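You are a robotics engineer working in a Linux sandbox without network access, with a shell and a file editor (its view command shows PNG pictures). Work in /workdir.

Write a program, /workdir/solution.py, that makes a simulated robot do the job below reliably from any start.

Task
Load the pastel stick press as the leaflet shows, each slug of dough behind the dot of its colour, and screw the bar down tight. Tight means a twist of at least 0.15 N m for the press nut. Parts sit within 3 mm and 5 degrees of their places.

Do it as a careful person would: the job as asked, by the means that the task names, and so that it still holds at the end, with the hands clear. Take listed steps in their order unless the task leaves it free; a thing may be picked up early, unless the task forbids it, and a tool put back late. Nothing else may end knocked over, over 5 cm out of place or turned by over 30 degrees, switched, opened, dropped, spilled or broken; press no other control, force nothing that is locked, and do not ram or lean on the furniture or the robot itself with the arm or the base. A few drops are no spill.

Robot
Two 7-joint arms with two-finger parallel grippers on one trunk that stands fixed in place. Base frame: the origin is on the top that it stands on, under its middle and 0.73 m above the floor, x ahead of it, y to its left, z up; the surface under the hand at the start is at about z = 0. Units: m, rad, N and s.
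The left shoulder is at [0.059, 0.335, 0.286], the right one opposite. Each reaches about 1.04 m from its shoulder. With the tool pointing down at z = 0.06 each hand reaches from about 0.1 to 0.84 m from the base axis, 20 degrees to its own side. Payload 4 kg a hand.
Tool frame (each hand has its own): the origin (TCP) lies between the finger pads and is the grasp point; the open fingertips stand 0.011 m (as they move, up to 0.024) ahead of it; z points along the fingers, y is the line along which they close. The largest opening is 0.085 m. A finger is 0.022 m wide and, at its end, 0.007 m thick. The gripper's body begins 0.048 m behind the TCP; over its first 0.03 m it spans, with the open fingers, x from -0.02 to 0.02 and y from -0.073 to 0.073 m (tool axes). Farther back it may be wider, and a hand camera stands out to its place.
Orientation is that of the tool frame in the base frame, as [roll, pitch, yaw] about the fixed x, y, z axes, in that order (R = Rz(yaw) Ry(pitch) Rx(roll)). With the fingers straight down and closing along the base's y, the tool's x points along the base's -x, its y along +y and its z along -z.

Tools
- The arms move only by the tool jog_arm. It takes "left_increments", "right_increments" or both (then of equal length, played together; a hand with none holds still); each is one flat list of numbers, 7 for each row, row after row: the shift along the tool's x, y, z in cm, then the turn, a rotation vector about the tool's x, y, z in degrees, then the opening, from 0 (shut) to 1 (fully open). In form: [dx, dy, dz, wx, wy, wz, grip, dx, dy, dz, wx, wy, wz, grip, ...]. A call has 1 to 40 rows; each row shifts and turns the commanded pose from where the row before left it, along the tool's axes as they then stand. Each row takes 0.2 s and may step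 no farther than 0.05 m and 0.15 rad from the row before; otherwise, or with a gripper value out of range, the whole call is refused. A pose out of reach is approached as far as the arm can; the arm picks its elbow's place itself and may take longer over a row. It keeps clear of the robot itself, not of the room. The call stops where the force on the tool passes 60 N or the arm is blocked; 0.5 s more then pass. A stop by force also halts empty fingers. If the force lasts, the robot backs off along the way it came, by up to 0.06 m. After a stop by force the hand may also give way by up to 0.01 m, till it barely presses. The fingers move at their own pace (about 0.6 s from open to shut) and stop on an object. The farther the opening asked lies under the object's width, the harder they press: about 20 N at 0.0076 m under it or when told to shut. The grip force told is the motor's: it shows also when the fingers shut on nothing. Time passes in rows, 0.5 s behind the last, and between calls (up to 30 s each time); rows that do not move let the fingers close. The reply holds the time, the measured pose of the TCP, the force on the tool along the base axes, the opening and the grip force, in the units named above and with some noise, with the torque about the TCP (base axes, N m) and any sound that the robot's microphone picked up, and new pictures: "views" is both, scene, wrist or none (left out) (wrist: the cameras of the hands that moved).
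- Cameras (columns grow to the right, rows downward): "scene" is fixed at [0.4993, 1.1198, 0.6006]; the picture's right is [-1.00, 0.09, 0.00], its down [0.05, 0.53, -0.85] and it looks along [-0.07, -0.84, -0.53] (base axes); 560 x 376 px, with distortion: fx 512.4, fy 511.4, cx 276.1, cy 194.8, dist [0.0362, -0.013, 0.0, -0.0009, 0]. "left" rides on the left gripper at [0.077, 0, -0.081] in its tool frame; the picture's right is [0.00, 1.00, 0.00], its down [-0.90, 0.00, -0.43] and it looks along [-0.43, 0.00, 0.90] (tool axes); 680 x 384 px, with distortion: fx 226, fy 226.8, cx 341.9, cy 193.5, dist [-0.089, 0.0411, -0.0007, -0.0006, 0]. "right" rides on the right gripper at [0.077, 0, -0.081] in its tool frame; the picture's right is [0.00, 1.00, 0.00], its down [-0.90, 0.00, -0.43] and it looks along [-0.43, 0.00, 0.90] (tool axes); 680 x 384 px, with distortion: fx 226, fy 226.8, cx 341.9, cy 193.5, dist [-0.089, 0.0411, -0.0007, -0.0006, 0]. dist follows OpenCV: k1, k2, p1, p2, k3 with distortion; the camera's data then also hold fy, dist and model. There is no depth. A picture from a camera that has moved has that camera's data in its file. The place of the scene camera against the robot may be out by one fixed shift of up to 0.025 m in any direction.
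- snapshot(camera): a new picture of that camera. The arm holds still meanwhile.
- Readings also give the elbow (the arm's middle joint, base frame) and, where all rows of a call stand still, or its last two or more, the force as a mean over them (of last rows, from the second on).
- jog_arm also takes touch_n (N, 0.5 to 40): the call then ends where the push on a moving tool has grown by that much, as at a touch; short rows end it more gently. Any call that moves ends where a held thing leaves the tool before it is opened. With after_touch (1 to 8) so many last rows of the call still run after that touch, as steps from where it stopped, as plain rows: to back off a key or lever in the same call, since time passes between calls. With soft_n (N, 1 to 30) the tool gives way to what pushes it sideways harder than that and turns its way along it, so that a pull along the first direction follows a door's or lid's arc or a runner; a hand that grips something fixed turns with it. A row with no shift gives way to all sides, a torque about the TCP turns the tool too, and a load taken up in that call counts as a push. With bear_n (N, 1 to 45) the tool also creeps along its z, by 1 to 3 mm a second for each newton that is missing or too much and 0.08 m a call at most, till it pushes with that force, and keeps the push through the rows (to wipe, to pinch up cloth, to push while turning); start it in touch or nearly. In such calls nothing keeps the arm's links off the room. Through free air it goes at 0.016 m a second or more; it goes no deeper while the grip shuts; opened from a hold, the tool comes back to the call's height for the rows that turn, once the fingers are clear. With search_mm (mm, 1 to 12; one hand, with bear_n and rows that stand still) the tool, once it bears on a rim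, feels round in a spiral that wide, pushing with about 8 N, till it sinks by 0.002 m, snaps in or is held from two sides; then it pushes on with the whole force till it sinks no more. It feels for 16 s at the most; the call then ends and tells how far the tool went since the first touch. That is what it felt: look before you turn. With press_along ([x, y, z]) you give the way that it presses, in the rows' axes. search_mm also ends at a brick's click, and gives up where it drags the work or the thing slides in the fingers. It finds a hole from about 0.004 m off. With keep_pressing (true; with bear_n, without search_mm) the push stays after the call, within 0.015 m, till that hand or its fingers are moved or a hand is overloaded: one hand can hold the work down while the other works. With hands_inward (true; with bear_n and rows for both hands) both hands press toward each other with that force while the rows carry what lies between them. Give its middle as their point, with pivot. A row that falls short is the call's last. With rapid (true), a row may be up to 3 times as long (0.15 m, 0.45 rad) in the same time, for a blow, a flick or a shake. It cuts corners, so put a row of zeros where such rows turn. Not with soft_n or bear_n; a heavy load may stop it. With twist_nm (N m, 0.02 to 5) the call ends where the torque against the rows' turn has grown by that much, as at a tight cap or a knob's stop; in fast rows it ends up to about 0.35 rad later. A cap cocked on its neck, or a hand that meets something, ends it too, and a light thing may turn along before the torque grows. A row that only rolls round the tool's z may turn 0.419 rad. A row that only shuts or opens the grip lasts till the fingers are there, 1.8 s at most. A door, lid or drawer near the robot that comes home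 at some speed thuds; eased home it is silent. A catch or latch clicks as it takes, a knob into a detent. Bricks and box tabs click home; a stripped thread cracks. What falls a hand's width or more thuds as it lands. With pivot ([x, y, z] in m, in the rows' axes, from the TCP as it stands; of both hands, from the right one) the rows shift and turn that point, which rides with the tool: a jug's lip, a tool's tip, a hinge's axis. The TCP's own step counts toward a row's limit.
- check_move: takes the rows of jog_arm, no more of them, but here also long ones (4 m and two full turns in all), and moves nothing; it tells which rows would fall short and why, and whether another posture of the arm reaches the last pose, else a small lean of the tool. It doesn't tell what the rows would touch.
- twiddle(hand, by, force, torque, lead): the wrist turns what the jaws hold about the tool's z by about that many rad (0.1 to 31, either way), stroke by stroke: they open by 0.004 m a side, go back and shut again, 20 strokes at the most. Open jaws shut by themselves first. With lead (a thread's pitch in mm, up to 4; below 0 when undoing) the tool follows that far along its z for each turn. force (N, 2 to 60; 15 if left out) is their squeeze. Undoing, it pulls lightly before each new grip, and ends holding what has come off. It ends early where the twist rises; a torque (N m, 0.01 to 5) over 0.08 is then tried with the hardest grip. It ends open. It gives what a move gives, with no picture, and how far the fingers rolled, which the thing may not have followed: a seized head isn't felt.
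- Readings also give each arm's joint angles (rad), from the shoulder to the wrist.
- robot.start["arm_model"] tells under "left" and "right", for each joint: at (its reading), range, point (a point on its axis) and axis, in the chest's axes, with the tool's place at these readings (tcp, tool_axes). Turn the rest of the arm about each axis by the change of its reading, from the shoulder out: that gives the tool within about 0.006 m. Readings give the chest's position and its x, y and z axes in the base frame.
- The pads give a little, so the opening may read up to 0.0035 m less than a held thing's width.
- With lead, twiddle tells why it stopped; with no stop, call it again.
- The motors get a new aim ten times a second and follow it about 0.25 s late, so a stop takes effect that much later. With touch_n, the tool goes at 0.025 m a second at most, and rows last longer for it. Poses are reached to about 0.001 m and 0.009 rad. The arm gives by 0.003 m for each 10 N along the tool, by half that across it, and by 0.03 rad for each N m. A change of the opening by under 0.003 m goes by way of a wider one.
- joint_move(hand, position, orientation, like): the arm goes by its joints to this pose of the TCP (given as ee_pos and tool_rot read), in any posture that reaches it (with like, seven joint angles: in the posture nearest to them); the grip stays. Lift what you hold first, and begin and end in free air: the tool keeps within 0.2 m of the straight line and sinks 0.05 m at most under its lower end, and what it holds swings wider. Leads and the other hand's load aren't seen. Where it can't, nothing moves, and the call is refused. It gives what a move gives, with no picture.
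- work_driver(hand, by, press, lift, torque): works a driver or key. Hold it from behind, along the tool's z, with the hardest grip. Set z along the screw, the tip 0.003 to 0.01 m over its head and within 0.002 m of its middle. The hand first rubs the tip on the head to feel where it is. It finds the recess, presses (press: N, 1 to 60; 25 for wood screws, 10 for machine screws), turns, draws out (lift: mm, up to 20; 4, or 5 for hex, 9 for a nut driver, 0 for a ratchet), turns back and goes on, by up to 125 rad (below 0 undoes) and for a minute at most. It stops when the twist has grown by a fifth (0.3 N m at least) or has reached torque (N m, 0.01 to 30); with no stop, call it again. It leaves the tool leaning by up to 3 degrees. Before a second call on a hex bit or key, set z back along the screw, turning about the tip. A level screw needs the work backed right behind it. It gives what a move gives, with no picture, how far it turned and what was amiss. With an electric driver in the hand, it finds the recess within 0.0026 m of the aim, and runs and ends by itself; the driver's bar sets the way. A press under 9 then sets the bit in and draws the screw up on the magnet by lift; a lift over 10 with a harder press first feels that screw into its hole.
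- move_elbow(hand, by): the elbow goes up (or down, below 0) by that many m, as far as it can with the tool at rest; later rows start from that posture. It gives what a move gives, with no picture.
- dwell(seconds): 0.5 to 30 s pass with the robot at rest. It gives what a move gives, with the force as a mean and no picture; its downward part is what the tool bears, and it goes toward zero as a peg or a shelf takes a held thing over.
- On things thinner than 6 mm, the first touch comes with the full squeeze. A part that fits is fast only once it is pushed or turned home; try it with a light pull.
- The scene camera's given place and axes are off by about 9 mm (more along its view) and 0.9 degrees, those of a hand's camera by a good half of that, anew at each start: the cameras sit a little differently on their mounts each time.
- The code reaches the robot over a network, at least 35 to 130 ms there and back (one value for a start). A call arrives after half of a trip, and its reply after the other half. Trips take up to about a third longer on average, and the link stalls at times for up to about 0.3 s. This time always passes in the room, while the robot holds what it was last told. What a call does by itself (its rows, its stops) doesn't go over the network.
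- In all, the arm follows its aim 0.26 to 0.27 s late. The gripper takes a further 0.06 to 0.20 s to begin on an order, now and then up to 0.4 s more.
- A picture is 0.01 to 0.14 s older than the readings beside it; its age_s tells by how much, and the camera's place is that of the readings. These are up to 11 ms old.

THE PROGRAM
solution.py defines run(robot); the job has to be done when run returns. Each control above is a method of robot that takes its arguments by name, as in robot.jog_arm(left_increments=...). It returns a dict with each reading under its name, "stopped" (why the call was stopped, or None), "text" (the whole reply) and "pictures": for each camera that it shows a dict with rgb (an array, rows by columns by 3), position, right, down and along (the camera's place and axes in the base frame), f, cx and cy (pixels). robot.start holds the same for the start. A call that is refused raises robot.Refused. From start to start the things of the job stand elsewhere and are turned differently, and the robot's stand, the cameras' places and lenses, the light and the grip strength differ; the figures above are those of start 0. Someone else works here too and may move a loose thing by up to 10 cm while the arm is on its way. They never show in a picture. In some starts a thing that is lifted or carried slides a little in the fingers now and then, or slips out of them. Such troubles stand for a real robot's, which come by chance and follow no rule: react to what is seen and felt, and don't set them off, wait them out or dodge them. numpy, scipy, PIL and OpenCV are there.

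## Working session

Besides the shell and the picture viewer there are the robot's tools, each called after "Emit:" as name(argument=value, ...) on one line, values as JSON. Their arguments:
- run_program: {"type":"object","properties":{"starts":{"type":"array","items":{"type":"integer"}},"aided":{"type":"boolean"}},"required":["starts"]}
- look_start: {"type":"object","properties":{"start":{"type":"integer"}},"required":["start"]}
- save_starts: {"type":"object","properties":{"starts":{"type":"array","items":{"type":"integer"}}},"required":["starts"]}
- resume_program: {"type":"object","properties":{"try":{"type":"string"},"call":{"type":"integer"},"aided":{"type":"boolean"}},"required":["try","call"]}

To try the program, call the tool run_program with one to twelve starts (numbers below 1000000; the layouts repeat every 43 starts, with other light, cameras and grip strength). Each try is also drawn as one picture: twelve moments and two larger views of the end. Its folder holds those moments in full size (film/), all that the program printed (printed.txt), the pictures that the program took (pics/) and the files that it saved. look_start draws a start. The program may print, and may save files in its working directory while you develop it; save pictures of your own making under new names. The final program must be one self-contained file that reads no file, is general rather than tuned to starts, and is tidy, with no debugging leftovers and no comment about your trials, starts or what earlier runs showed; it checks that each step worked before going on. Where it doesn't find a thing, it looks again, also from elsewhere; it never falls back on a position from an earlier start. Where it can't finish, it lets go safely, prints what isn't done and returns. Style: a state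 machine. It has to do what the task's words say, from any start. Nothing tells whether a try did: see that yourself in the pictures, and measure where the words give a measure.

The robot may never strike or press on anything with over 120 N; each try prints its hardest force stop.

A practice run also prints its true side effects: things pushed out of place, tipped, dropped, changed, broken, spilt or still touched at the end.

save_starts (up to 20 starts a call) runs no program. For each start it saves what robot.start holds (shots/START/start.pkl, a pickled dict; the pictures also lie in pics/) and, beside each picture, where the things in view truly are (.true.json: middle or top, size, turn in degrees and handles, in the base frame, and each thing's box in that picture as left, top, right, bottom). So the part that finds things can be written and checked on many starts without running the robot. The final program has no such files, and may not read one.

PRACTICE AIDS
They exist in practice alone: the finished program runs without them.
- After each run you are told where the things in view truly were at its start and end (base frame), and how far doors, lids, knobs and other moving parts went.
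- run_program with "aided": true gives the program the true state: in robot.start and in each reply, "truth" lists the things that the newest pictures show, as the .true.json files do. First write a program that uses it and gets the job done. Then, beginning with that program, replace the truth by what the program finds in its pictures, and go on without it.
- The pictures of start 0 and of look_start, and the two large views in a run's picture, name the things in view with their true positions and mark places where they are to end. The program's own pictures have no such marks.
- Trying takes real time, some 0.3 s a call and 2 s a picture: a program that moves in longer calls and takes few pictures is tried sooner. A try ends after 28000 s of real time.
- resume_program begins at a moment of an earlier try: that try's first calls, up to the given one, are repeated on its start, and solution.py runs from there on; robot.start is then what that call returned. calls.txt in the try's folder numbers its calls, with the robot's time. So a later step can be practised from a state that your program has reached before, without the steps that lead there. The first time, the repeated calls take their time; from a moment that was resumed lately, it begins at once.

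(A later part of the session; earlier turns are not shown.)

```bash
cd /workdir; python3 --version; cat > tmp/s2.py <<'E'
import json,pickle,numpy as np,glob,collections,cv2
for i in [25,0,43]:
    th={}
    for f in glob.glob(f'shots/{i}/pics/*.true.json'):
        for t in json.load(open(f))['things']:
            th[(t['name'],tuple(t.get('centre',t.get('top',[]))))]=t
    for k in sorted(th): print(i,th[k])
ims=[cv2.imread(f'shots/{i}/pics/000_scene.png') for i in range(13,43)]
cv2.imwrite('tmp/b.png',np.vstack([np.hstack(ims[i*3:i*3+3]) for i in range(5)]))
cv2.imwrite('tmp/c.png',np.vstack([np.hstack(ims[i*3:i*3+3]) for i in range(5,10)]))
im=cv2.imread('shots/25/pics/000_scene.png')
cv2.imwrite('tmp/a.png',cv2.resize(im,None,fx=2.5,fy=2.5,interpolation=cv2.INTER_CUBIC))
E
python3 tmp/s2.py
```

```text
Python 3.13.15
25 {'name': 'mould tube', 'centre': [0.318, 0.429, 0.03], 'size': [0.023, 0.023, 0.06], 'yaw': -134.0, 'tilt': 0, 'foot_top_z': [0.0, 0.06], 'box': [148, 43, 197, 70]}
25 {'name': 'mould tube', 'centre': [0.467, 0.599, 0.03], 'size': [0.023, 0.023, 0.06], 'yaw': -65.0, 'tilt': 0, 'foot_top_z': [0.0, 0.06], 'box': [309, 159, 326, 185]}
25 {'name': 'mould tube', 'centre': [0.672, 0.339, 0.03], 'size': [0.023, 0.023, 0.06], 'yaw': -44.0, 'tilt': 0, 'foot_top_z': [0.0, 0.06], 'box': [178, 257, 204, 288]}
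25 {'name': 'mould tube', 'centre': [0.728, 0.393, 0.03], 'size': [0.023, 0.023, 0.06], 'yaw': 130.0, 'tilt': 0, 'foot_top_z': [0.0, 0.06]}
25 {'name': 'mould tube', 'centre': [0.761, 0.423, 0.03], 'size': [0.023, 0.023, 0.06], 'yaw': 139.0, 'tilt': 0, 'foot_top_z': [0.0, 0.06]}
25 {'name': 'pastel dough slug', 'centre': [0.499, 0.481, 0.024], 'size': [0.015, 0.015, 0.04], 'yaw': -135.0, 'tilt': 0, 'foot_top_z': [0.004, 0.044], 'box': [237, 180, 254, 197]}
25 {'name': 'pastel dough slug', 'centre': [0.535, 0.518, 0.024], 'size': [0.015, 0.015, 0.04], 'yaw': -135.0, 'tilt': 0, 'foot_top_z': [0.004, 0.044], 'box': [264, 200, 278, 218]}
25 {'name': 'pastel dough slug', 'centre': [0.55, 0.467, 0.024], 'size': [0.015, 0.015, 0.04], 'yaw': -135.0, 'tilt': 0, 'foot_top_z': [0.004, 0.044], 'box': [234, 207, 251, 225]}
25 {'name': 'pastel dough slug', 'centre': [0.572, 0.555, 0.024], 'size': [0.015, 0.015, 0.04], 'yaw': -135.0, 'tilt': 0, 'foot_top_z': [0.004, 0.044], 'box': [290, 218, 302, 237]}
25 {'name': 'pastel dough slug', 'centre': [0.586, 0.504, 0.024], 'size': [0.015, 0.015, 0.04], 'yaw': -135.0, 'tilt': 0, 'foot_top_z': [0.004, 0.044], 'box': [261, 225, 275, 244]}
25 {'name': 'press base', 'centre': [0.385, 0.342, 0.067], 'size': [0.26, 0.09, 0.134], 'yaw': -134.0, 'tilt': 0, 'foot_top_z': [0.0, 0.134], 'box': [-557, -157, 237, 209]}
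25 {'name': 'rammer', 'centre': [0.105, 0.202, 0.022], 'size': [0.022, 0.022, 0.044], 'yaw': 60.0, 'tilt': 0, 'foot_top_z': [0.0, 0.044], 'box': [-1322, -1174, -933, -889]}
25 {'name': 'rammer', 'centre': [0.207, -0.013, 0.022], 'size': [0.022, 0.022, 0.044], 'yaw': 75.0, 'tilt': 0, 'foot_top_z': [0.0, 0.044], 'box': [-3854, -1537, -1304, -500]}
25 {'name': 'rammer', 'centre': [0.216, 0.057, 0.01], 'size': [0.022, 0.022, 0.044], 'yaw': -22.0, 'tilt': 83, 'foot_top_z': [-0.005, 0.026], 'box': [-1615, -735, -762, -287]}
25 {'name': 'rammer', 'centre': [0.222, 0.216, 0.022], 'size': [0.022, 0.022, 0.044], 'yaw': -80.0, 'tilt': 0, 'foot_top_z': [0.0, 0.044], 'box': [-468, -299, -108, -89]}
25 {'name': 'rammer', 'centre': [0.29, 0.482, 0.022], 'size': [0.022, 0.022, 0.044], 'yaw': -74.0, 'tilt': 0, 'foot_top_z': [0.0, 0.044], 'box': [197, 16, 230, 43]}
0 {'name': 'mould tube', 'centre': [0.404, 0.488, 0.03], 'size': [0.023, 0.023, 0.06], 'yaw': 78.0, 'tilt': 0, 'foot_top_z': [0.0, 0.06], 'box': [351, 153, 365, 176]}
0 {'name': 'mould tube', 'centre': [0.409, 0.621, 0.03], 'size': [0.023, 0.023, 0.06], 'yaw': -60.0, 'tilt': 0, 'foot_top_z': [0.0, 0.06], 'box': [419, 159, 438, 176]}
0 {'name': 'mould tube', 'centre': [0.685, 0.513, 0.034], 'size': [0.023, 0.023, 0.06], 'yaw': -135.0, 'tilt': 0, 'foot_top_z': [0.004, 0.064]}
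0 {'name': 'mould tube', 'centre': [0.697, 0.375, 0.03], 'size': [0.023, 0.023, 0.06], 'yaw': -26.0, 'tilt': 0, 'foot_top_z': [0.0, 0.06]}
0 {'name': 'mould tube', 'centre': [0.767, 0.438, 0.03], 'size': [0.023, 0.023, 0.06], 'yaw': 122.0, 'tilt': 0, 'foot_top_z': [0.0, 0.06]}
0 {'name': 'pastel dough slug', 'centre': [0.531, 0.535, 0.024], 'size': [0.015, 0.015, 0.04], 'yaw': -136.0, 'tilt': 0, 'foot_top_z': [0.004, 0.044], 'box': [373, 216, 384, 230]}
0 {'name': 'pastel dough slug', 'centre': [0.568, 0.571, 0.024], 'size': [0.015, 0.015, 0.04], 'yaw': -136.0, 'tilt': 0, 'foot_top_z': [0.004, 0.044], 'box': [389, 230, 399, 244]}
0 {'name': 'pastel dough slug', 'centre': [0.582, 0.52, 0.024], 'size': [0.015, 0.015, 0.04], 'yaw': -136.0, 'tilt': 0, 'foot_top_z': [0.004, 0.044]}
0 {'name': 'pastel dough slug', 'centre': [0.606, 0.607, 0.024], 'size': [0.015, 0.015, 0.04], 'yaw': -136.0, 'tilt': 0, 'foot_top_z': [0.004, 0.044], 'box': [402, 244, 414, 259]}
0 {'name': 'pastel dough slug', 'centre': [0.619, 0.556, 0.024], 'size': [0.015, 0.015, 0.04], 'yaw': -136.0, 'tilt': 0, 'foot_top_z': [0.004, 0.044]}
0 {'name': 'press base', 'centre': [0.422, 0.372, 0.067], 'size': [0.26, 0.09, 0.134], 'yaw': -136.0, 'tilt': 0, 'foot_top_z': [0.0, 0.134], 'box': [211, 100, 358, 246]}
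0 {'name': 'rammer', 'centre': [0.219, 0.26, 0.022], 'size': [0.022, 0.022, 0.044], 'yaw': -26.0, 'tilt': 0, 'foot_top_z': [0.0, 0.044], 'box': [197, 36, 223, 56]}
0 {'name': 'rammer', 'centre': [0.232, 0.086, 0.022], 'size': [0.022, 0.022, 0.044], 'yaw': 25.0, 'tilt': 0, 'foot_top_z': [0.0, 0.044], 'box': [74, 42, 121, 64]}
0 {'name': 'rammer', 'centre': [0.275, 0.24, 0.022], 'size': [0.022, 0.022, 0.044], 'yaw': 114.0, 'tilt': 0, 'foot_top_z': [0.0, 0.044], 'box': [193, 79, 219, 96]}
0 {'name': 'rammer', 'centre': [0.338, 0.074, 0.022], 'size': [0.022, 0.022, 0.044], 'yaw': -54.0, 'tilt': 0, 'foot_top_z': [0.0, 0.044], 'box': [107, 121, 140, 137]}
0 {'name': 'rammer', 'centre': [0.343, 0.446, 0.022], 'size': [0.022, 0.022, 0.044], 'yaw': -26.0, 'tilt': 0, 'foot_top_z': [0.0, 0.044], 'box': [326, 122, 340, 138]}
43 {'name': 'mould tube', 'centre': [0.404, 0.488, 0.03], 'size': [0.023, 0.023, 0.06], 'yaw': 78.0, 'tilt': 0, 'foot_top_z': [0.0, 0.06], 'box': [243, 96, 275, 116]}
43 {'name': 'mould tube', 'centre': [0.409, 0.621, 0.03], 'size': [0.023, 0.023, 0.06], 'yaw': -60.0, 'tilt': 0, 'foot_top_z': [0.0, 0.06], 'box': [354, 99, 376, 121]}
43 {'name': 'mould tube', 'centre': [0.685, 0.513, 0.034], 'size': [0.023, 0.023, 0.06], 'yaw': -135.0, 'tilt': 0, 'foot_top_z': [0.004, 0.064], 'box': [288, 261, 304, 290]}
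43 {'name': 'mould tube', 'centre': [0.697, 0.375, 0.03], 'size': [0.023, 0.023, 0.06], 'yaw': -26.0, 'tilt': 0, 'foot_top_z': [0.0, 0.06]}
43 {'name': 'mould tube', 'centre': [0.767, 0.438, 0.03], 'size': [0.023, 0.023, 0.06], 'yaw': 122.0, 'tilt': 0, 'foot_top_z': [0.0, 0.06], 'box': [255, 287, 274, 319]}
43 {'name': 'pastel dough slug', 'centre': [0.531, 0.535, 0.024], 'size': [0.015, 0.015, 0.04], 'yaw': -136.0, 'tilt': 0, 'foot_top_z': [0.004, 0.044], 'box': [297, 185, 311, 204]}
43 {'name': 'pastel dough slug', 'centre': [0.568, 0.571, 0.024], 'size': [0.015, 0.015, 0.04], 'yaw': -136.0, 'tilt': 0, 'foot_top_z': [0.004, 0.044], 'box': [323, 206, 333, 225]}
43 {'name': 'pastel dough slug', 'centre': [0.582, 0.52, 0.024], 'size': [0.015, 0.015, 0.04], 'yaw': -136.0, 'tilt': 0, 'foot_top_z': [0.004, 0.044], 'box': [292, 214, 304, 232]}
43 {'name': 'pastel dough slug', 'centre': [0.606, 0.607, 0.024], 'size': [0.015, 0.015, 0.04], 'yaw': -136.0, 'tilt': 0, 'foot_top_z': [0.004, 0.044], 'box': [347, 225, 356, 244]}
43 {'name': 'pastel dough slug', 'centre': [0.619, 0.556, 0.024], 'size': [0.015, 0.015, 0.04], 'yaw': -136.0, 'tilt': 0, 'foot_top_z': [0.004, 0.044], 'box': [316, 232, 326, 251]}
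43 {'name': 'press base', 'centre': [0.422, 0.372, 0.067], 'size': [0.26, 0.09, 0.134], 'yaw': -136.0, 'tilt': 0, 'foot_top_z': [0.0, 0.134], 'box': [-238, -70, 278, 222]}
43 {'name': 'rammer', 'centre': [0.219, 0.26, 0.022], 'size': [0.022, 0.022, 0.044], 'yaw': -26.0, 'tilt': 0, 'foot_top_z': [0.0, 0.044], 'box': [-392, -421, -39, -137]}
43 {'name': 'rammer', 'centre': [0.232, 0.086, 0.022], 'size': [0.022, 0.022, 0.044], 'yaw': 25.0, 'tilt': 0, 'foot_top_z': [0.0, 0.044], 'box': [-1847, -969, -560, -294]}
43 {'name': 'rammer', 'centre': [0.275, 0.24, 0.022], 'size': [0.022, 0.022, 0.044], 'yaw': 114.0, 'tilt': 0, 'foot_top_z': [0.0, 0.044], 'box': [-175, -142, 16, -26]}
43 {'name': 'rammer', 'centre': [0.338, 0.074, 0.022], 'size': [0.022, 0.022, 0.044], 'yaw': -54.0, 'tilt': 0, 'foot_top_z': [0.0, 0.044], 'box': [-521, -95, -168, 20]}
43 {'name': 'rammer', 'centre': [0.343, 0.446, 0.022], 'size': [0.022, 0.022, 0.044], 'yaw': -26.0, 'tilt': 0, 'foot_top_z': [0.0, 0.044], 'box': [203, 39, 235, 63]}
```

View /workdir/tmp/a.png

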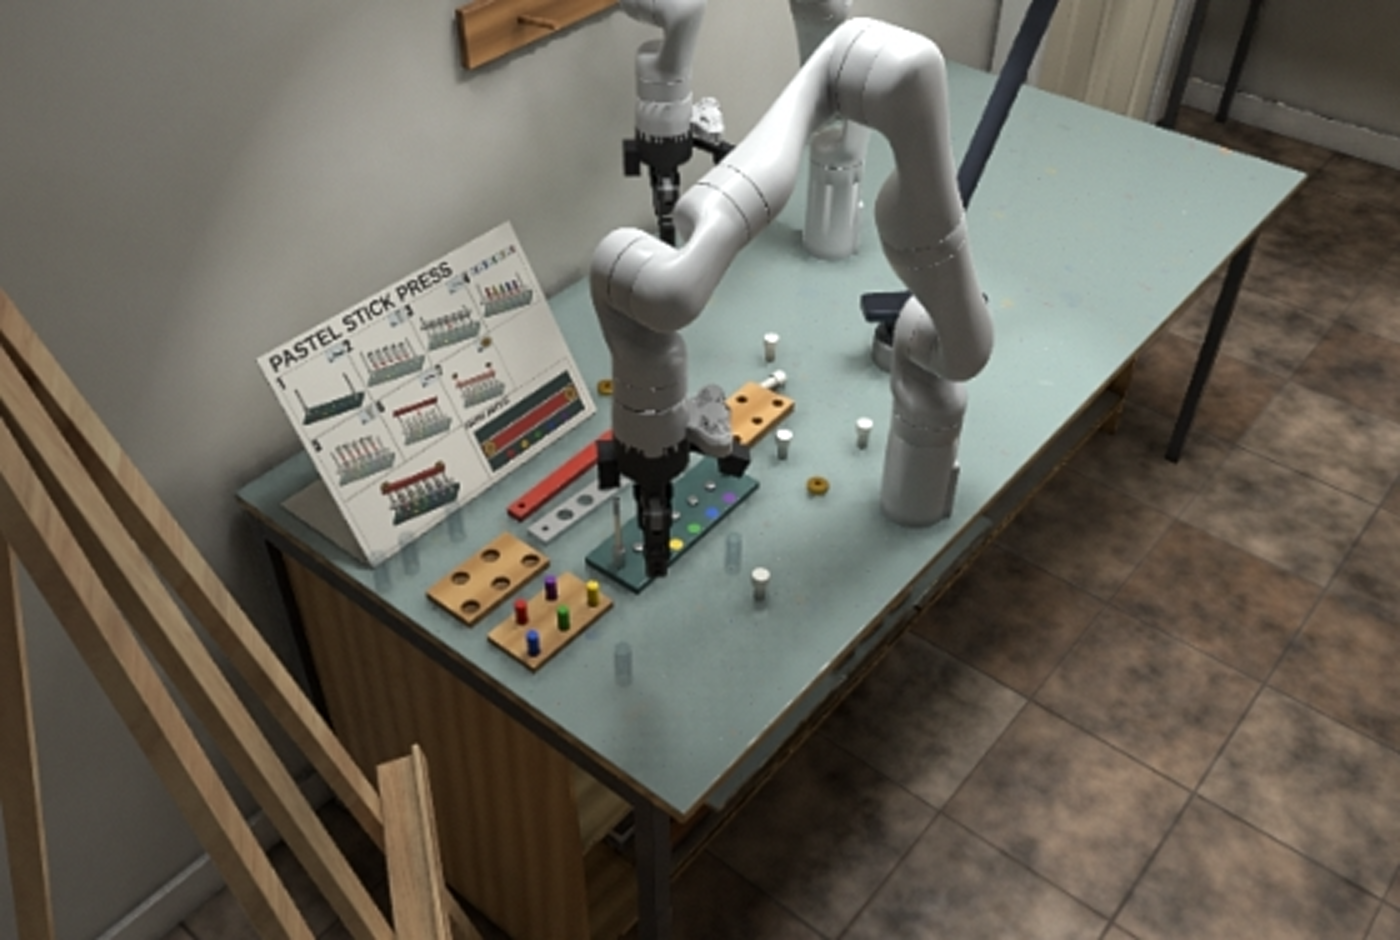

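View /workdir/tmp/b.png

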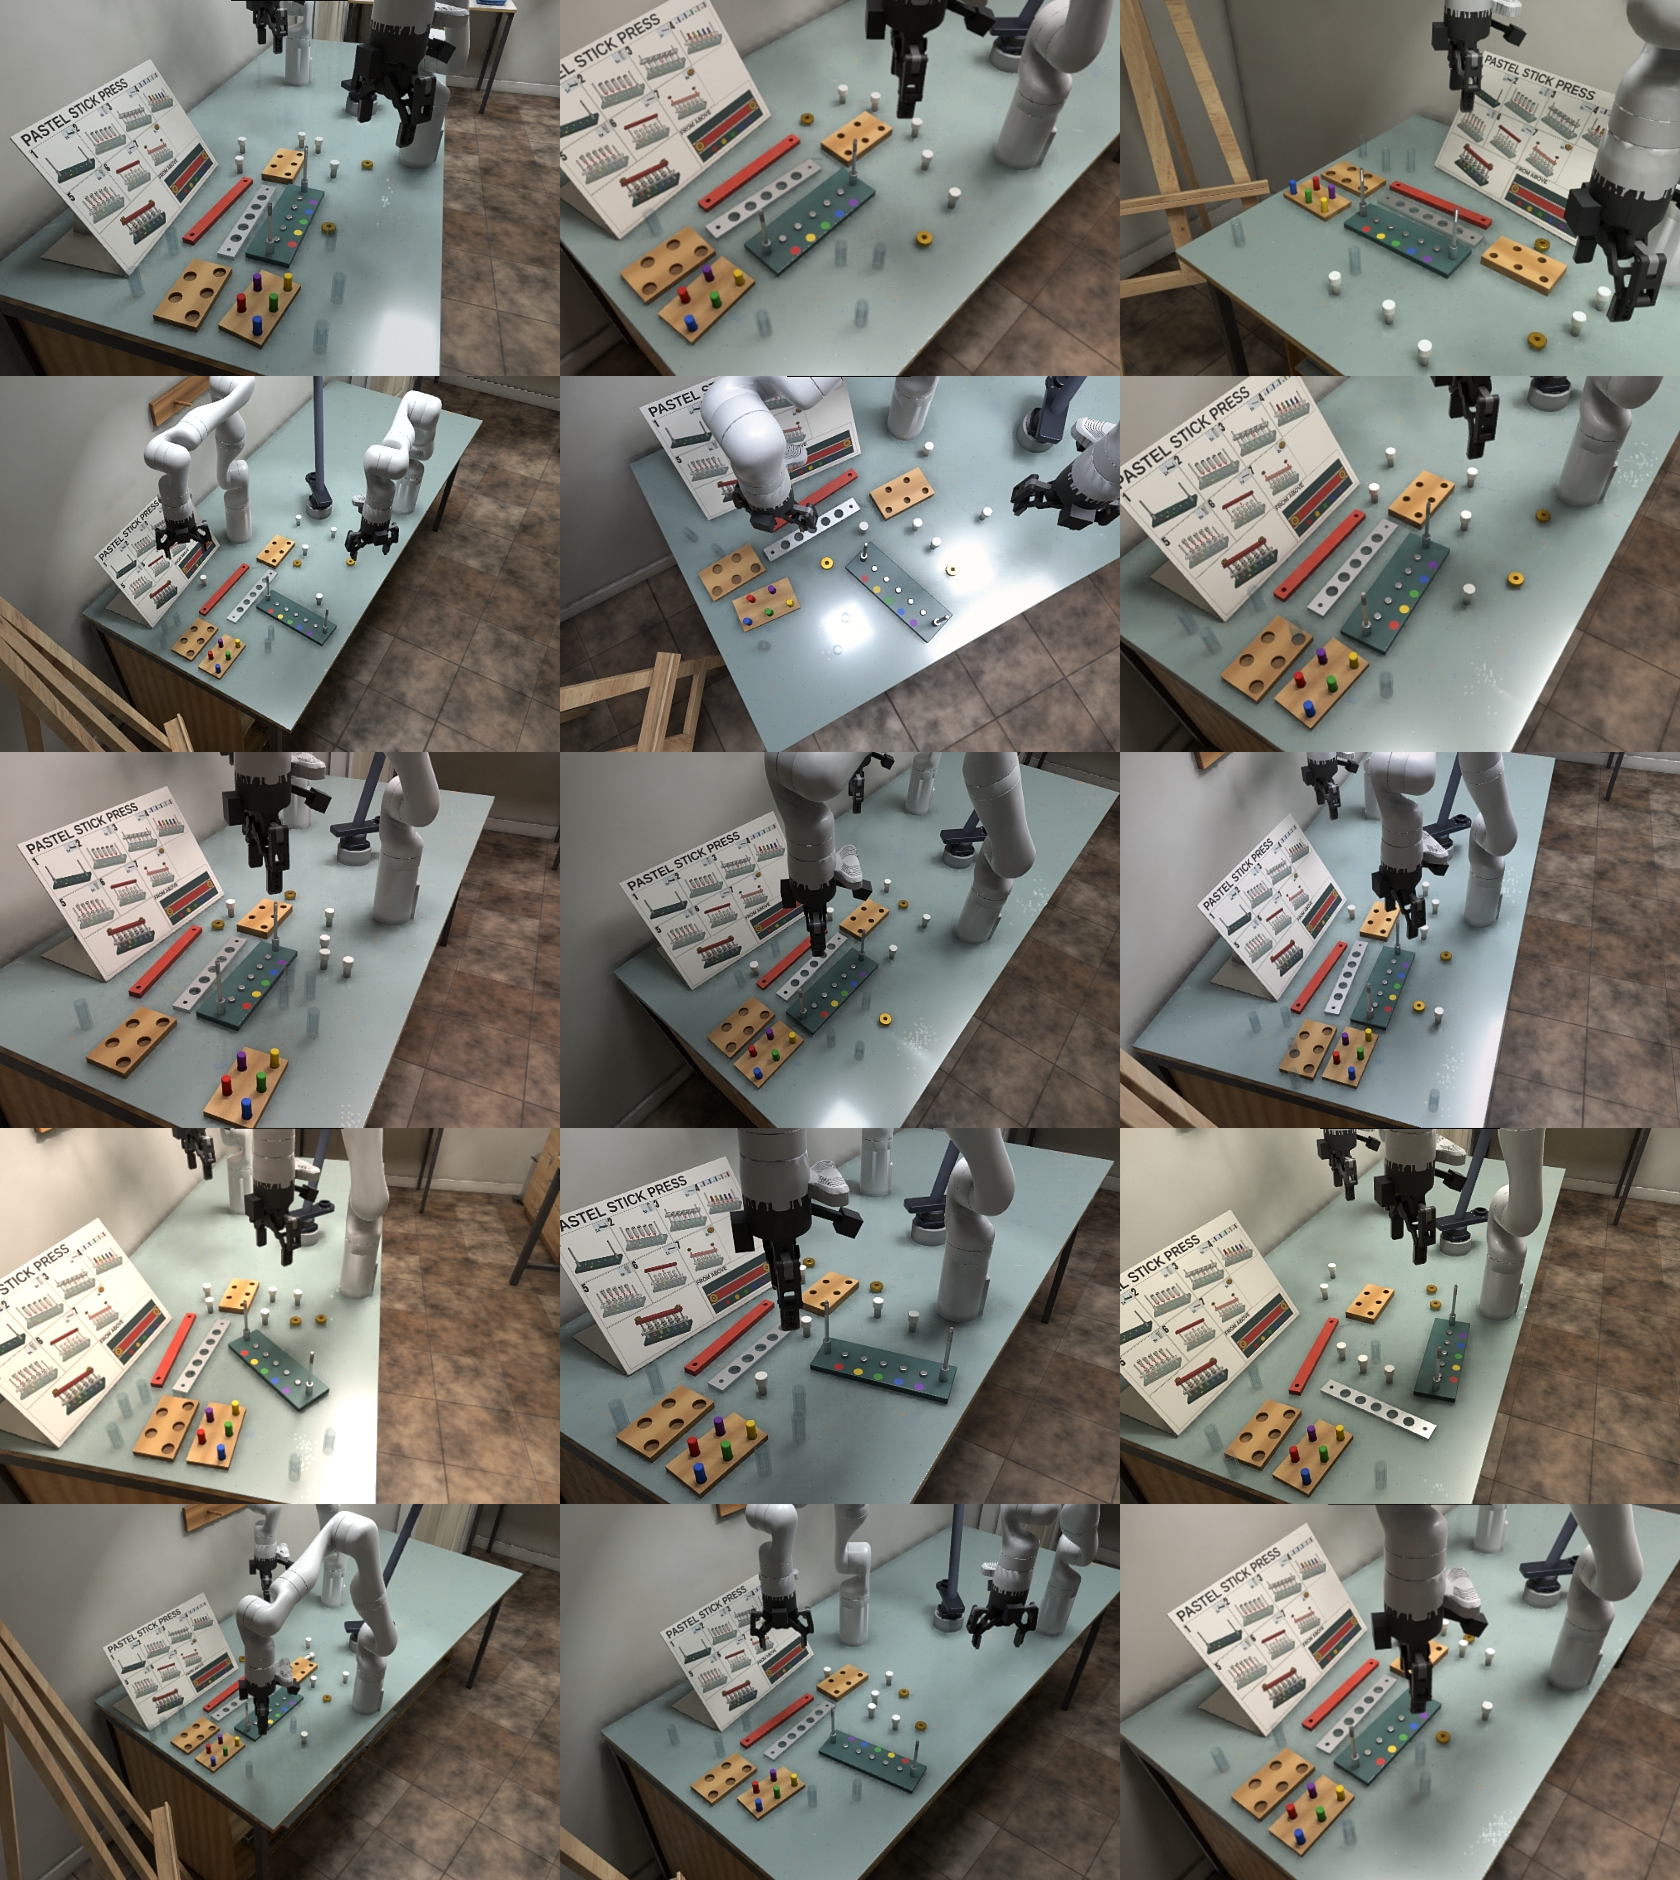

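View /workdir/tmp/c.png

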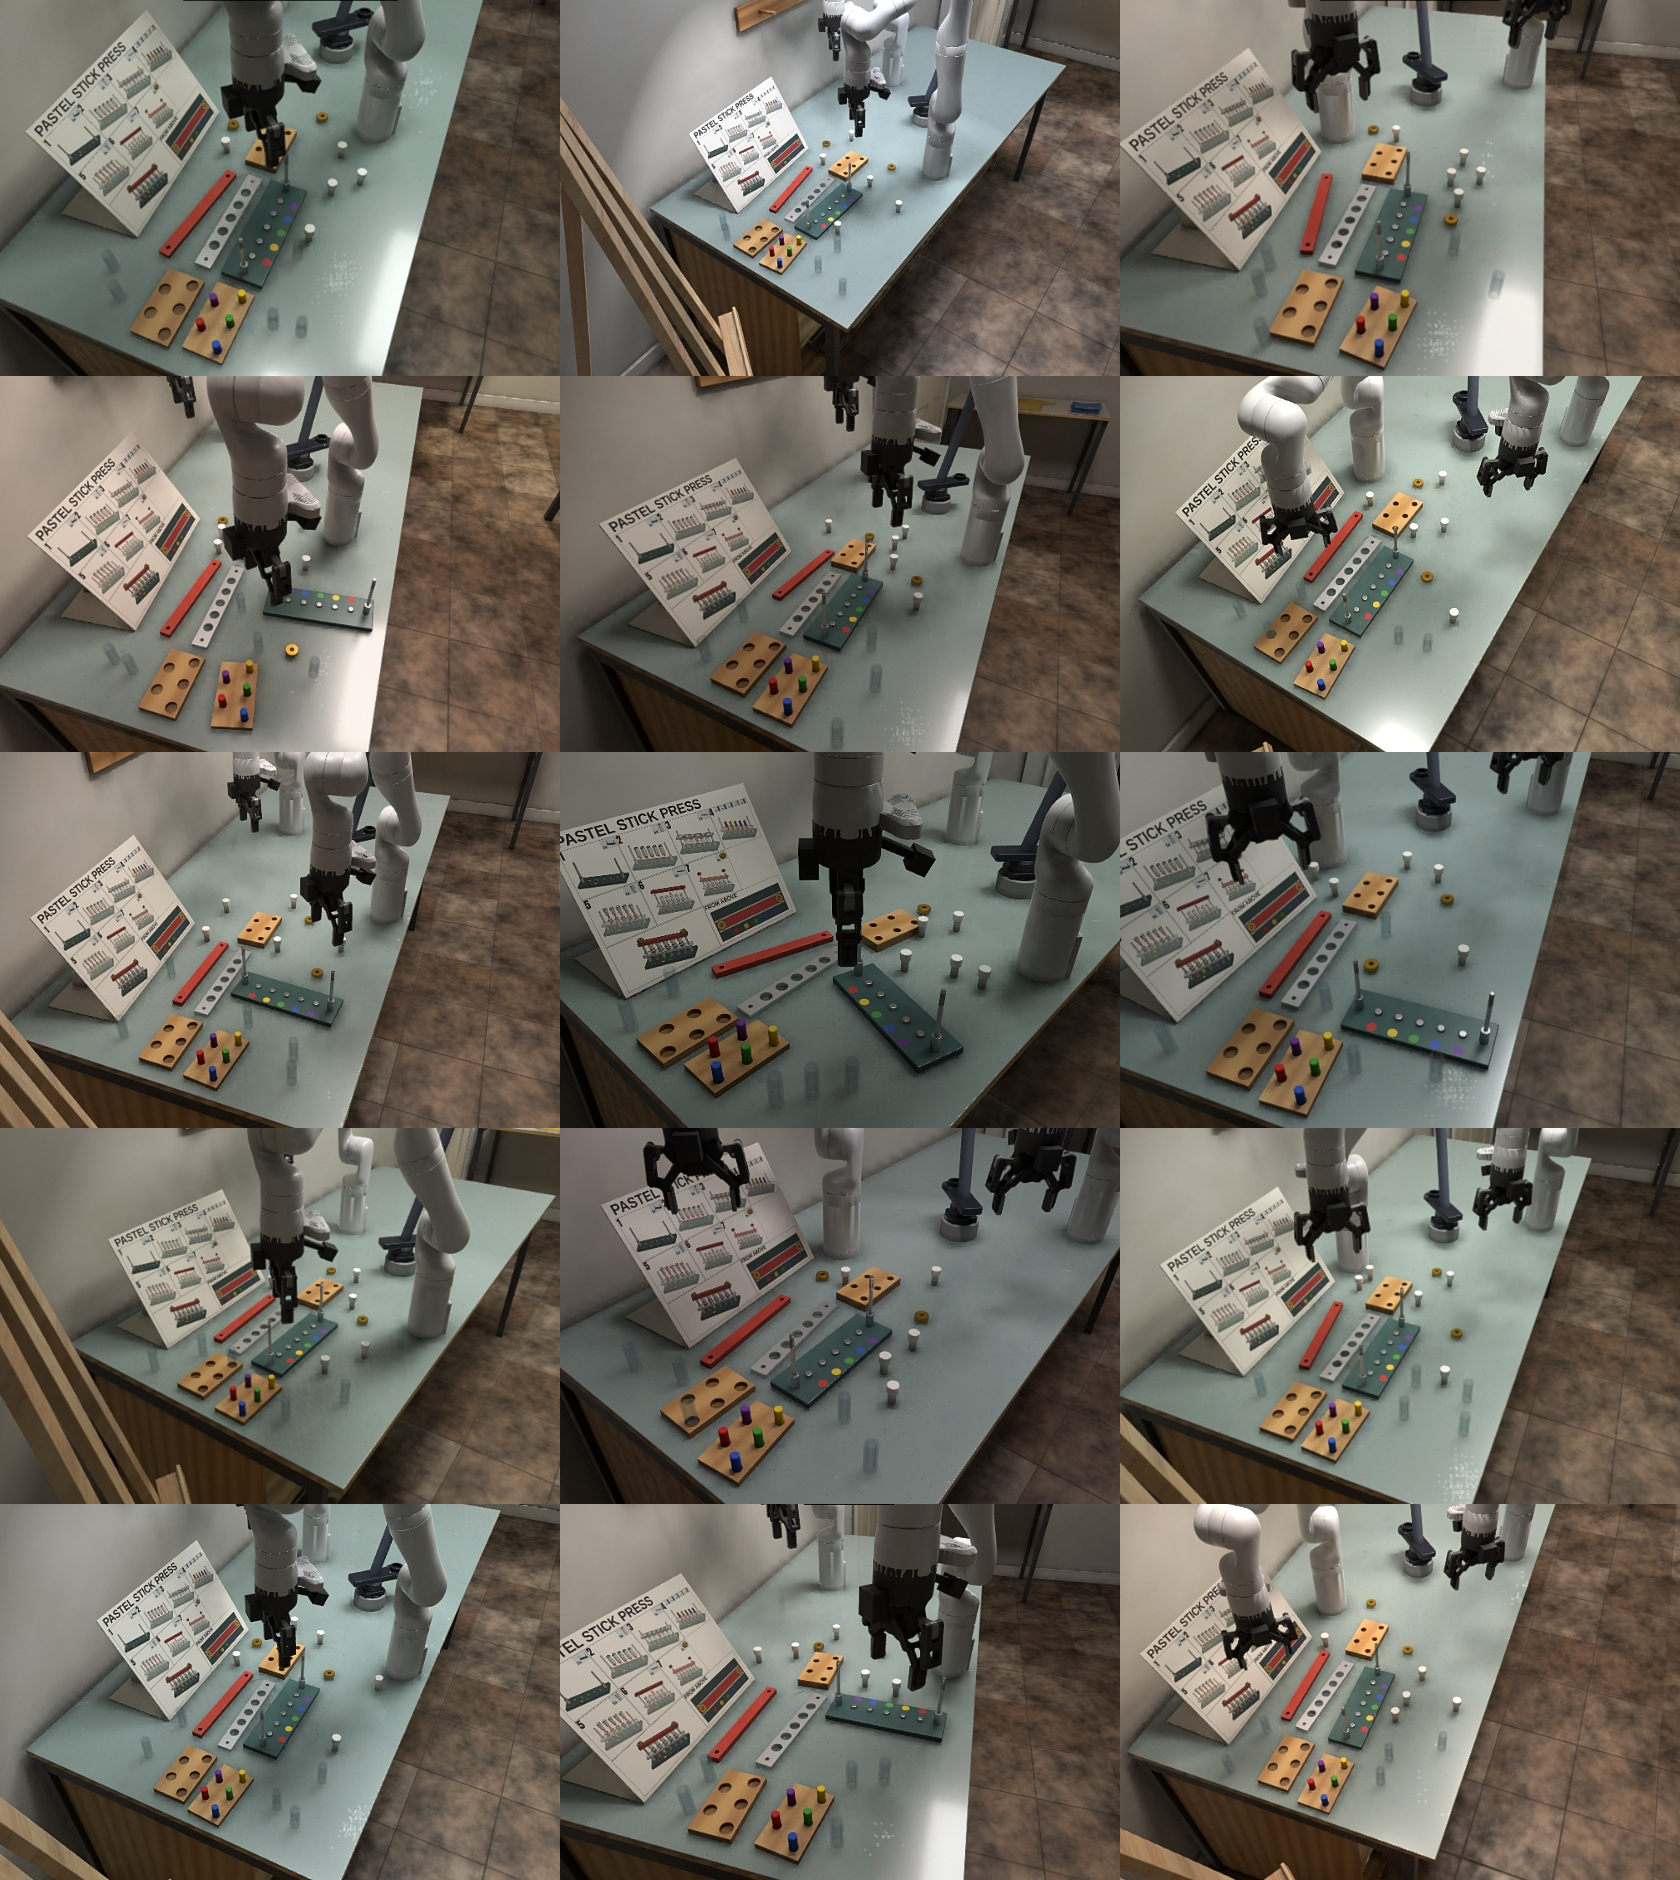

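```bash
cd /workdir; mkdir -p dev
cat > tmp/geo.py <<'E'
import pickle,numpy as np,cv2
d=pickle.load(open('shots/0/start.pkl','rb'))
p=d['pictures']['scene']
K=np.array([[p['f'],0,p['cx']],[0,p['fy'],p['cy']],[0,0,1]])
R=np.array([p['right'],p['down'],p['along']]).T
def ray(u,v):
    x=cv2.undistortPoints(np.array([[[u,v]]],float),K,p['dist'])[0,0]
    return R@np.array([*x,1])
def hit(u,v,z=0):
    r=ray(u/3-1/3,v/3-1/3);return p['position']+r*(z-p['position'][2])/r[2]
a=hit(420,722);b=hit(843,478)
print(a,b,np.linalg.norm(a-b),hit(244,623))
for z in (.2,.22,.24,.26,.28,.3):
    c=hit(192,265,z);e=hit(692,117,z);print(z,c,e,np.linalg.norm(c-e),(c-a)@(b-a),np.linalg.norm(c-a))
print('nuts',hit(1192,682,.012),hit(1284,748,.012))
print('bar',hit(520,696,.012),hit(782,567,.012))
print('plate',hit(600,760,.008),hit(842,605,.008))
print('posts',hit(708,815,.012),hit(954,648,.012))
print('table',hit(0,765),hit(415,1127),hit(1198,1127),hit(1679,530),hit(1245,115),hit(0,645))
E
python3 tmp/geo.py
```

```text
[0.69108716 0.31342374 0.        ] [0.39052745 0.00923428 0.        ] 0.42762993783276687 [0.82866133 0.18654029 0.        ]
0.2 [0.86297297 0.01734464 0.2       ] [ 0.4999627  -0.34254659  0.2       ] 0.5111733143374053 0.03840218956454578 0.3964940911382734
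0.22 [0.84481656 0.07238485 0.22      ] [ 0.49992961 -0.26953878  0.22      ] 0.4856529291982439 0.027116625264146377 0.3607387893908099
0.24 [0.82666014 0.12742505 0.24      ] [ 0.49989653 -0.19653096  0.24      ] 0.46013254405908227 0.015831060963746972 0.3325290118274608
0.26 [0.80850373 0.18246526 0.26      ] [ 0.49986344 -0.12352314  0.26      ] 0.43461215891992094 0.004545496663347538 0.3139056751875746
0.28 [0.79034732 0.23750547 0.28      ] [ 0.49983036 -0.05051532  0.28      ] 0.4090917737807594 -0.006740067637051864 0.30662055018410894
0.3 [0.7721909  0.29254568 0.3       ] [0.49979727 0.0224925  0.3       ] 0.38357138864159784 -0.01802563193745127 0.3114702399069023
nuts [0.19301869 0.33020527 0.012     ] [0.15680803 0.40244792 0.012     ]
bar [0.62735055 0.30741742 0.012     ] [0.45010362 0.16398841 0.012     ]
plate [0.57427344 0.3727393  0.008     ] [0.41066096 0.21249544 0.008     ]
posts [0.50961126 0.43427983 0.012     ] [0.3411737 0.2781777 0.012    ]
table [0.93919035 0.33402616 0.        ] [0.65036103 0.62887939 0.        ] [0.28590829 0.6613039  0.        ] [-0.24152066  0.15083857  0.        ] [-0.27479912 -1.01121147  0.        ] [0.98632497 0.19968674 0.        ]
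```

```bash
cd /workdir; cat > dev/mini.py <<'E'
import numpy as np, pickle, time
from scipy.spatial.transform import Rotation as Rot
def Rz(a): return Rot.from_euler('z',a).as_matrix()
def Ry(a): return Rot.from_euler('y',a).as_matrix()
def Rx(a): return Rot.from_euler('x',a).as_matrix()
DOWN=np.diag([-1.,1,-1])
CAM=np.array([.077,0,-.081])
def ori(yaw,pitch=0,roll=0):
    return Rz(np.radians(yaw))@Ry(-np.radians(pitch))@Rx(np.radians(roll))@DOWN
class Arm:
    def __init__(s,robot,hand):
        s.r=robot;s.h=hand;s.last=robot.start;s.g=1.0;s.log=[]
    @property
    def p(s): return np.array(s.last[s.h+'_ee_pos'])
    @property
    def R(s): return Rot.from_euler('xyz',s.last[s.h+'_tool_rot']).as_matrix()
    def go(s,p,R=None,g=None,step=.04,tail=0,**kw):
        p=np.array(p,float);p0,R0=s.p,s.R
        R=R0 if R is None else R
        if g is not None: s.g=g
        w=Rot.from_matrix(R0.T@R).as_rotvec()
        n=int(max(1,np.ceil(np.linalg.norm(p-p0)/step),np.ceil(np.linalg.norm(w)/.14)))
        rows=[]
        for i in range(n):
            Ri=R0@Rot.from_rotvec(w*i/n).as_matrix()
            rows+=[*(Ri.T@(p-p0)/n*100),*np.degrees(w/n),s.g]
        rows+=[0,0,0,0,0,0,s.g]*tail
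        t=time.time()
        s.last=s.r.jog_arm(**{s.h+'_increments':[float(x) for x in rows]},**kw)
        e=Rot.from_matrix(s.R@R.T).as_rotvec()
        print('go',p.round(4),'err mm',((s.p-p)*1e3).round(1),'mrad',(e*1e3).round(1),s.last['stopped'],'F',s.last[s.h+'_force'],'gap',s.last[s.h+'_finger_gap'],'t',s.last['clock'],'real',round(time.time()-t,2),s.last[s.h+'_joint angles'])
        if s.last.get('pictures'): s.log.append(s.last)
        return s.last
    def look(s,target,dist,yaw,pitch=0,**kw):
        R=ori(yaw,pitch)
        along=R@np.array([-.4314,0,.9022])
        return s.go(np.array(target)-dist*along-R@CAM,R,views='wrist',**kw)
E
cat dev/mini.py > solution.py; cat >> solution.py <<'E'
def run(robot):
    print([a for a in dir(robot) if not a.startswith('_')])
    a=Arm(robot,'left');b=Arm(robot,'right')
    b.go([.3,-.1,.38]);b.go([.3,-.33,.38])
    c=np.array([.59,.11,.135]);u=np.array([-.707,-.707,0]);v=np.array([.3,-.3,.9])
    a.look(c,.3,-45,40)
    print(a.last['text'])
    for du in (-.11,.1):
        for dv in (.05,-.03):
            a.look(c+du*u+dv*v,.18,-45,35)
    a.go([.42,.37,.25],ori(-45))
    a.look([.422,.372,.0],.28,-45)
    a.go([.422,.372,.09],views='wrist',g=.3)
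    a.go([.422,.372,.2])
    a.go([.5,.27,.2])
    a.go([.5,.27,.12],views='wrist')
    a.go([.5,.27,.2])
    a.go([.409,.621,.2])
    a.go([.409,.621,.1],views='wrist',g=.6)
    a.go([.409,.621,.045],views='wrist')
    a.go([.409,.621,.045],g=.18,tail=4,views='wrist')
    print(a.last['text'])
    a.go([.409,.621,.045],g=.6,tail=4)
    a.go([.409,.621,.15])
    a.go([.343,.446,.15])
    a.go([.343,.446,.06],views='wrist')
    a.go([.343,.446,.2],ori(0))
    a.go([.25,.33,.2],ori(90))
    a.go([.193,.33,.1],ori(90),views='wrist')
    print(a.last['text'])
    a.go([.193,.33,.04],ori(90),views='both')
    print(a.last['text'])
    print(a.last.get('truth'))
    print({k:type(v) for k,v in a.last.items()})
    pickle.dump(a.log,open('log.pkl','wb'))
E
```

```text
(no output)
```

Emit:
run_program(starts=[0], aided=true)

```text
start 0: the program ran to its end; ended at 45 s after 26 calls; force stops 0; side effects: none; picture: runs/004_start0/film.png
truly, at the start (base frame, m): press base middle [0.422, 0.372, 0.067], turned -136.0 degrees; mould tube middle [0.685, 0.513, 0.034], turned -135.0 degrees; pastel dough slug middle [0.619, 0.556, 0.024], turned -136.0 degrees; rammer middle [0.338, 0.074, 0.022], turned -54.0 degrees; mould tube middle [0.404, 0.488, 0.03], turned 78.0 degrees; pastel dough slug middle [0.531, 0.535, 0.024], turned -136.0 degrees; rammer middle [0.275, 0.24, 0.022], turned 114.0 degrees; mould tube middle [0.409, 0.621, 0.03], turned -60.0 degrees; pastel dough slug middle [0.568, 0.571, 0.024], turned -136.0 degrees; rammer middle [0.219, 0.26, 0.022], turned -26.0 degrees; mould tube middle [0.697, 0.375, 0.03], turned -26.0 degrees; pastel dough slug middle [0.606, 0.607, 0.024], turned -136.0 degrees; rammer middle [0.232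, 0.086, 0.022], turned 25.0 degrees; mould tube middle [0.767, 0.438, 0.03], turned 122.0 degrees; pastel dough slug middle [0.582, 0.52, 0.024], turned -136.0 degrees; rammer middle [0.343, 0.446, 0.022], turned -26.0 degrees
truly, at the end (base frame, m): press base middle [0.422, 0.372, 0.067], turned -136.0 degrees; mould tube middle [0.685, 0.513, 0.034], turned -135.0 degrees; pastel dough slug middle [0.619, 0.556, 0.024], turned -136.0 degrees; rammer middle [0.338, 0.074, 0.022], turned -54.0 degrees; mould tube middle [0.404, 0.488, 0.03], turned 78.0 degrees; pastel dough slug middle [0.531, 0.535, 0.024], turned -136.0 degrees; rammer middle [0.275, 0.24, 0.022], turned 114.0 degrees; mould tube middle [0.41, 0.622, 0.03], turned -62.0 degrees; pastel dough slug middle [0.568, 0.571, 0.024], turned -136.0 degrees; rammer middle [0.219, 0.26, 0.022], turned -26.0 degrees; mould tube middle [0.697, 0.375, 0.03], turned -26.0 degrees; pastel dough slug middle [0.606, 0.607, 0.024], turned -136.0 degrees; rammer middle [0.232, 0.086, 0.022], turned 25.0 degrees; mould tube middle [0.767, 0.438, 0.03], turned 122.0 degrees; pastel dough slug middle [0.582, 0.52, 0.024], turned -136.0 degrees; rammer middle [0.343, 0.446, 0.022], turned -26.0 degrees
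.06], 'yaw': 78.0, 'tilt': 0, 'foot_top_z': [0.0, 0.06]}, {'name': 'pastel dough slug', 'centre': [0.531, 0.535, 0.024], 'size': [0.015, 0.015, 0.04], 'yaw': -136.0, 'tilt': 0, 'foot_top_z': [0.004, 0.044]}, {'name': 'rammer', 'centre': [0.275, 0.24, 0.022], 'size': [0.022, 0.022, 0.044], 'yaw': 114.0, 'tilt': 0, 'foot_top_z': [0.0, 0.044]}, {'name': 'mould tube', 'centre': [0.41, 0.622, 0.03], 'size': [0.023, 0.023, 0.06], 'yaw': -62.0, 'tilt': 0, 'foot_top_z': [0.0, 0.06]}, {'name': 'pastel dough slug', 'centre': [0.568, 0.571, 0.024], 'size': [0.015, 0.015, 0.04], 'yaw': -136.0, 'tilt': 0, 'foot_top_z': [0.004, 0.044]}, {'name': 'rammer', 'centre': [0.219, 0.26, 0.022], 'size': [0.022, 0.022, 0.044], 'yaw': -26.0, 'tilt': 0, 'foot_top_z': [0.0, 0.044]}, {'name': 'mould tube', 'centre': [0.697, 0.375, 0.03], 'size': [0.023, 0.023, 0.06], 'yaw': -26.0, 'tilt': 0, 'foot_top_z': [0.0, 0.06]}, {'name': 'pastel dough slug', 'centre': [0.606, 0.607, 0.024], 'size': [0.015, 0.015, 0.04], 'yaw': -136.0, 'tilt': 0, 'foot_top_z': [0.004, 0.044]}, {'name': 'rammer', 'centre': [0.232, 0.086, 0.022], 'size': [0.022, 0.022, 0.044], 'yaw': 25.0, 'tilt': 0, 'foot_top_z': [0.0, 0.044]}, {'name': 'mould tube', 'centre': [0.767, 0.438, 0.03], 'size': [0.023, 0.023, 0.06], 'yaw': 122.0, 'tilt': 0, 'foot_top_z': [0.0, 0.06]}, {'name': 'pastel dough slug', 'centre': [0.582, 0.52, 0.024], 'size': [0.015, 0.015, 0.04], 'yaw': -136.0, 'tilt': 0, 'foot_top_z': [0.004, 0.044]}, {'name': 'rammer', 'centre': [0.343, 0.446, 0.022], 'size': [0.022, 0.022, 0.044], 'yaw': -26.0, 'tilt': 0, 'foot_top_z': [0.0, 0.044]}]
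{'stopped': <class 'NoneType'>, 'text': <class 'str'>, 'clock': <class 'float'>, 'left_ee_pos': <class 'list'>, 'left_tool_rot': <class 'list'>, 'left_force': <class 'list'>, 'left_ft_torque': <class 'list'>, 'left_finger_gap': <class 'float'>, 'left_finger_force': <class 'float'>, 'left_joint angles': <class 'list'>, 'left_elbow': <class 'list'>, 'left hand out of reach, approached as far as the arm can': <class 'str'>, 'right_ee_pos': <class 'list'>, 'right_tool_rot': <class 'list'>, 'right_force': <class 'list'>, 'right_ft_torque': <class 'list'>, 'right_finger_gap': <class 'float'>, 'right_finger_force': <class 'float'>, 'right_joint angles': <class 'list'>, 'right_elbow': <class 'list'>, "left joints allow a turn about the tool's z of": <class 'list'>, 'chest position': <class 'list'>, 'chest axes': <class 'list'>, 'truth': <class 'list'>, 'pictures': <class 'dict'>}
```

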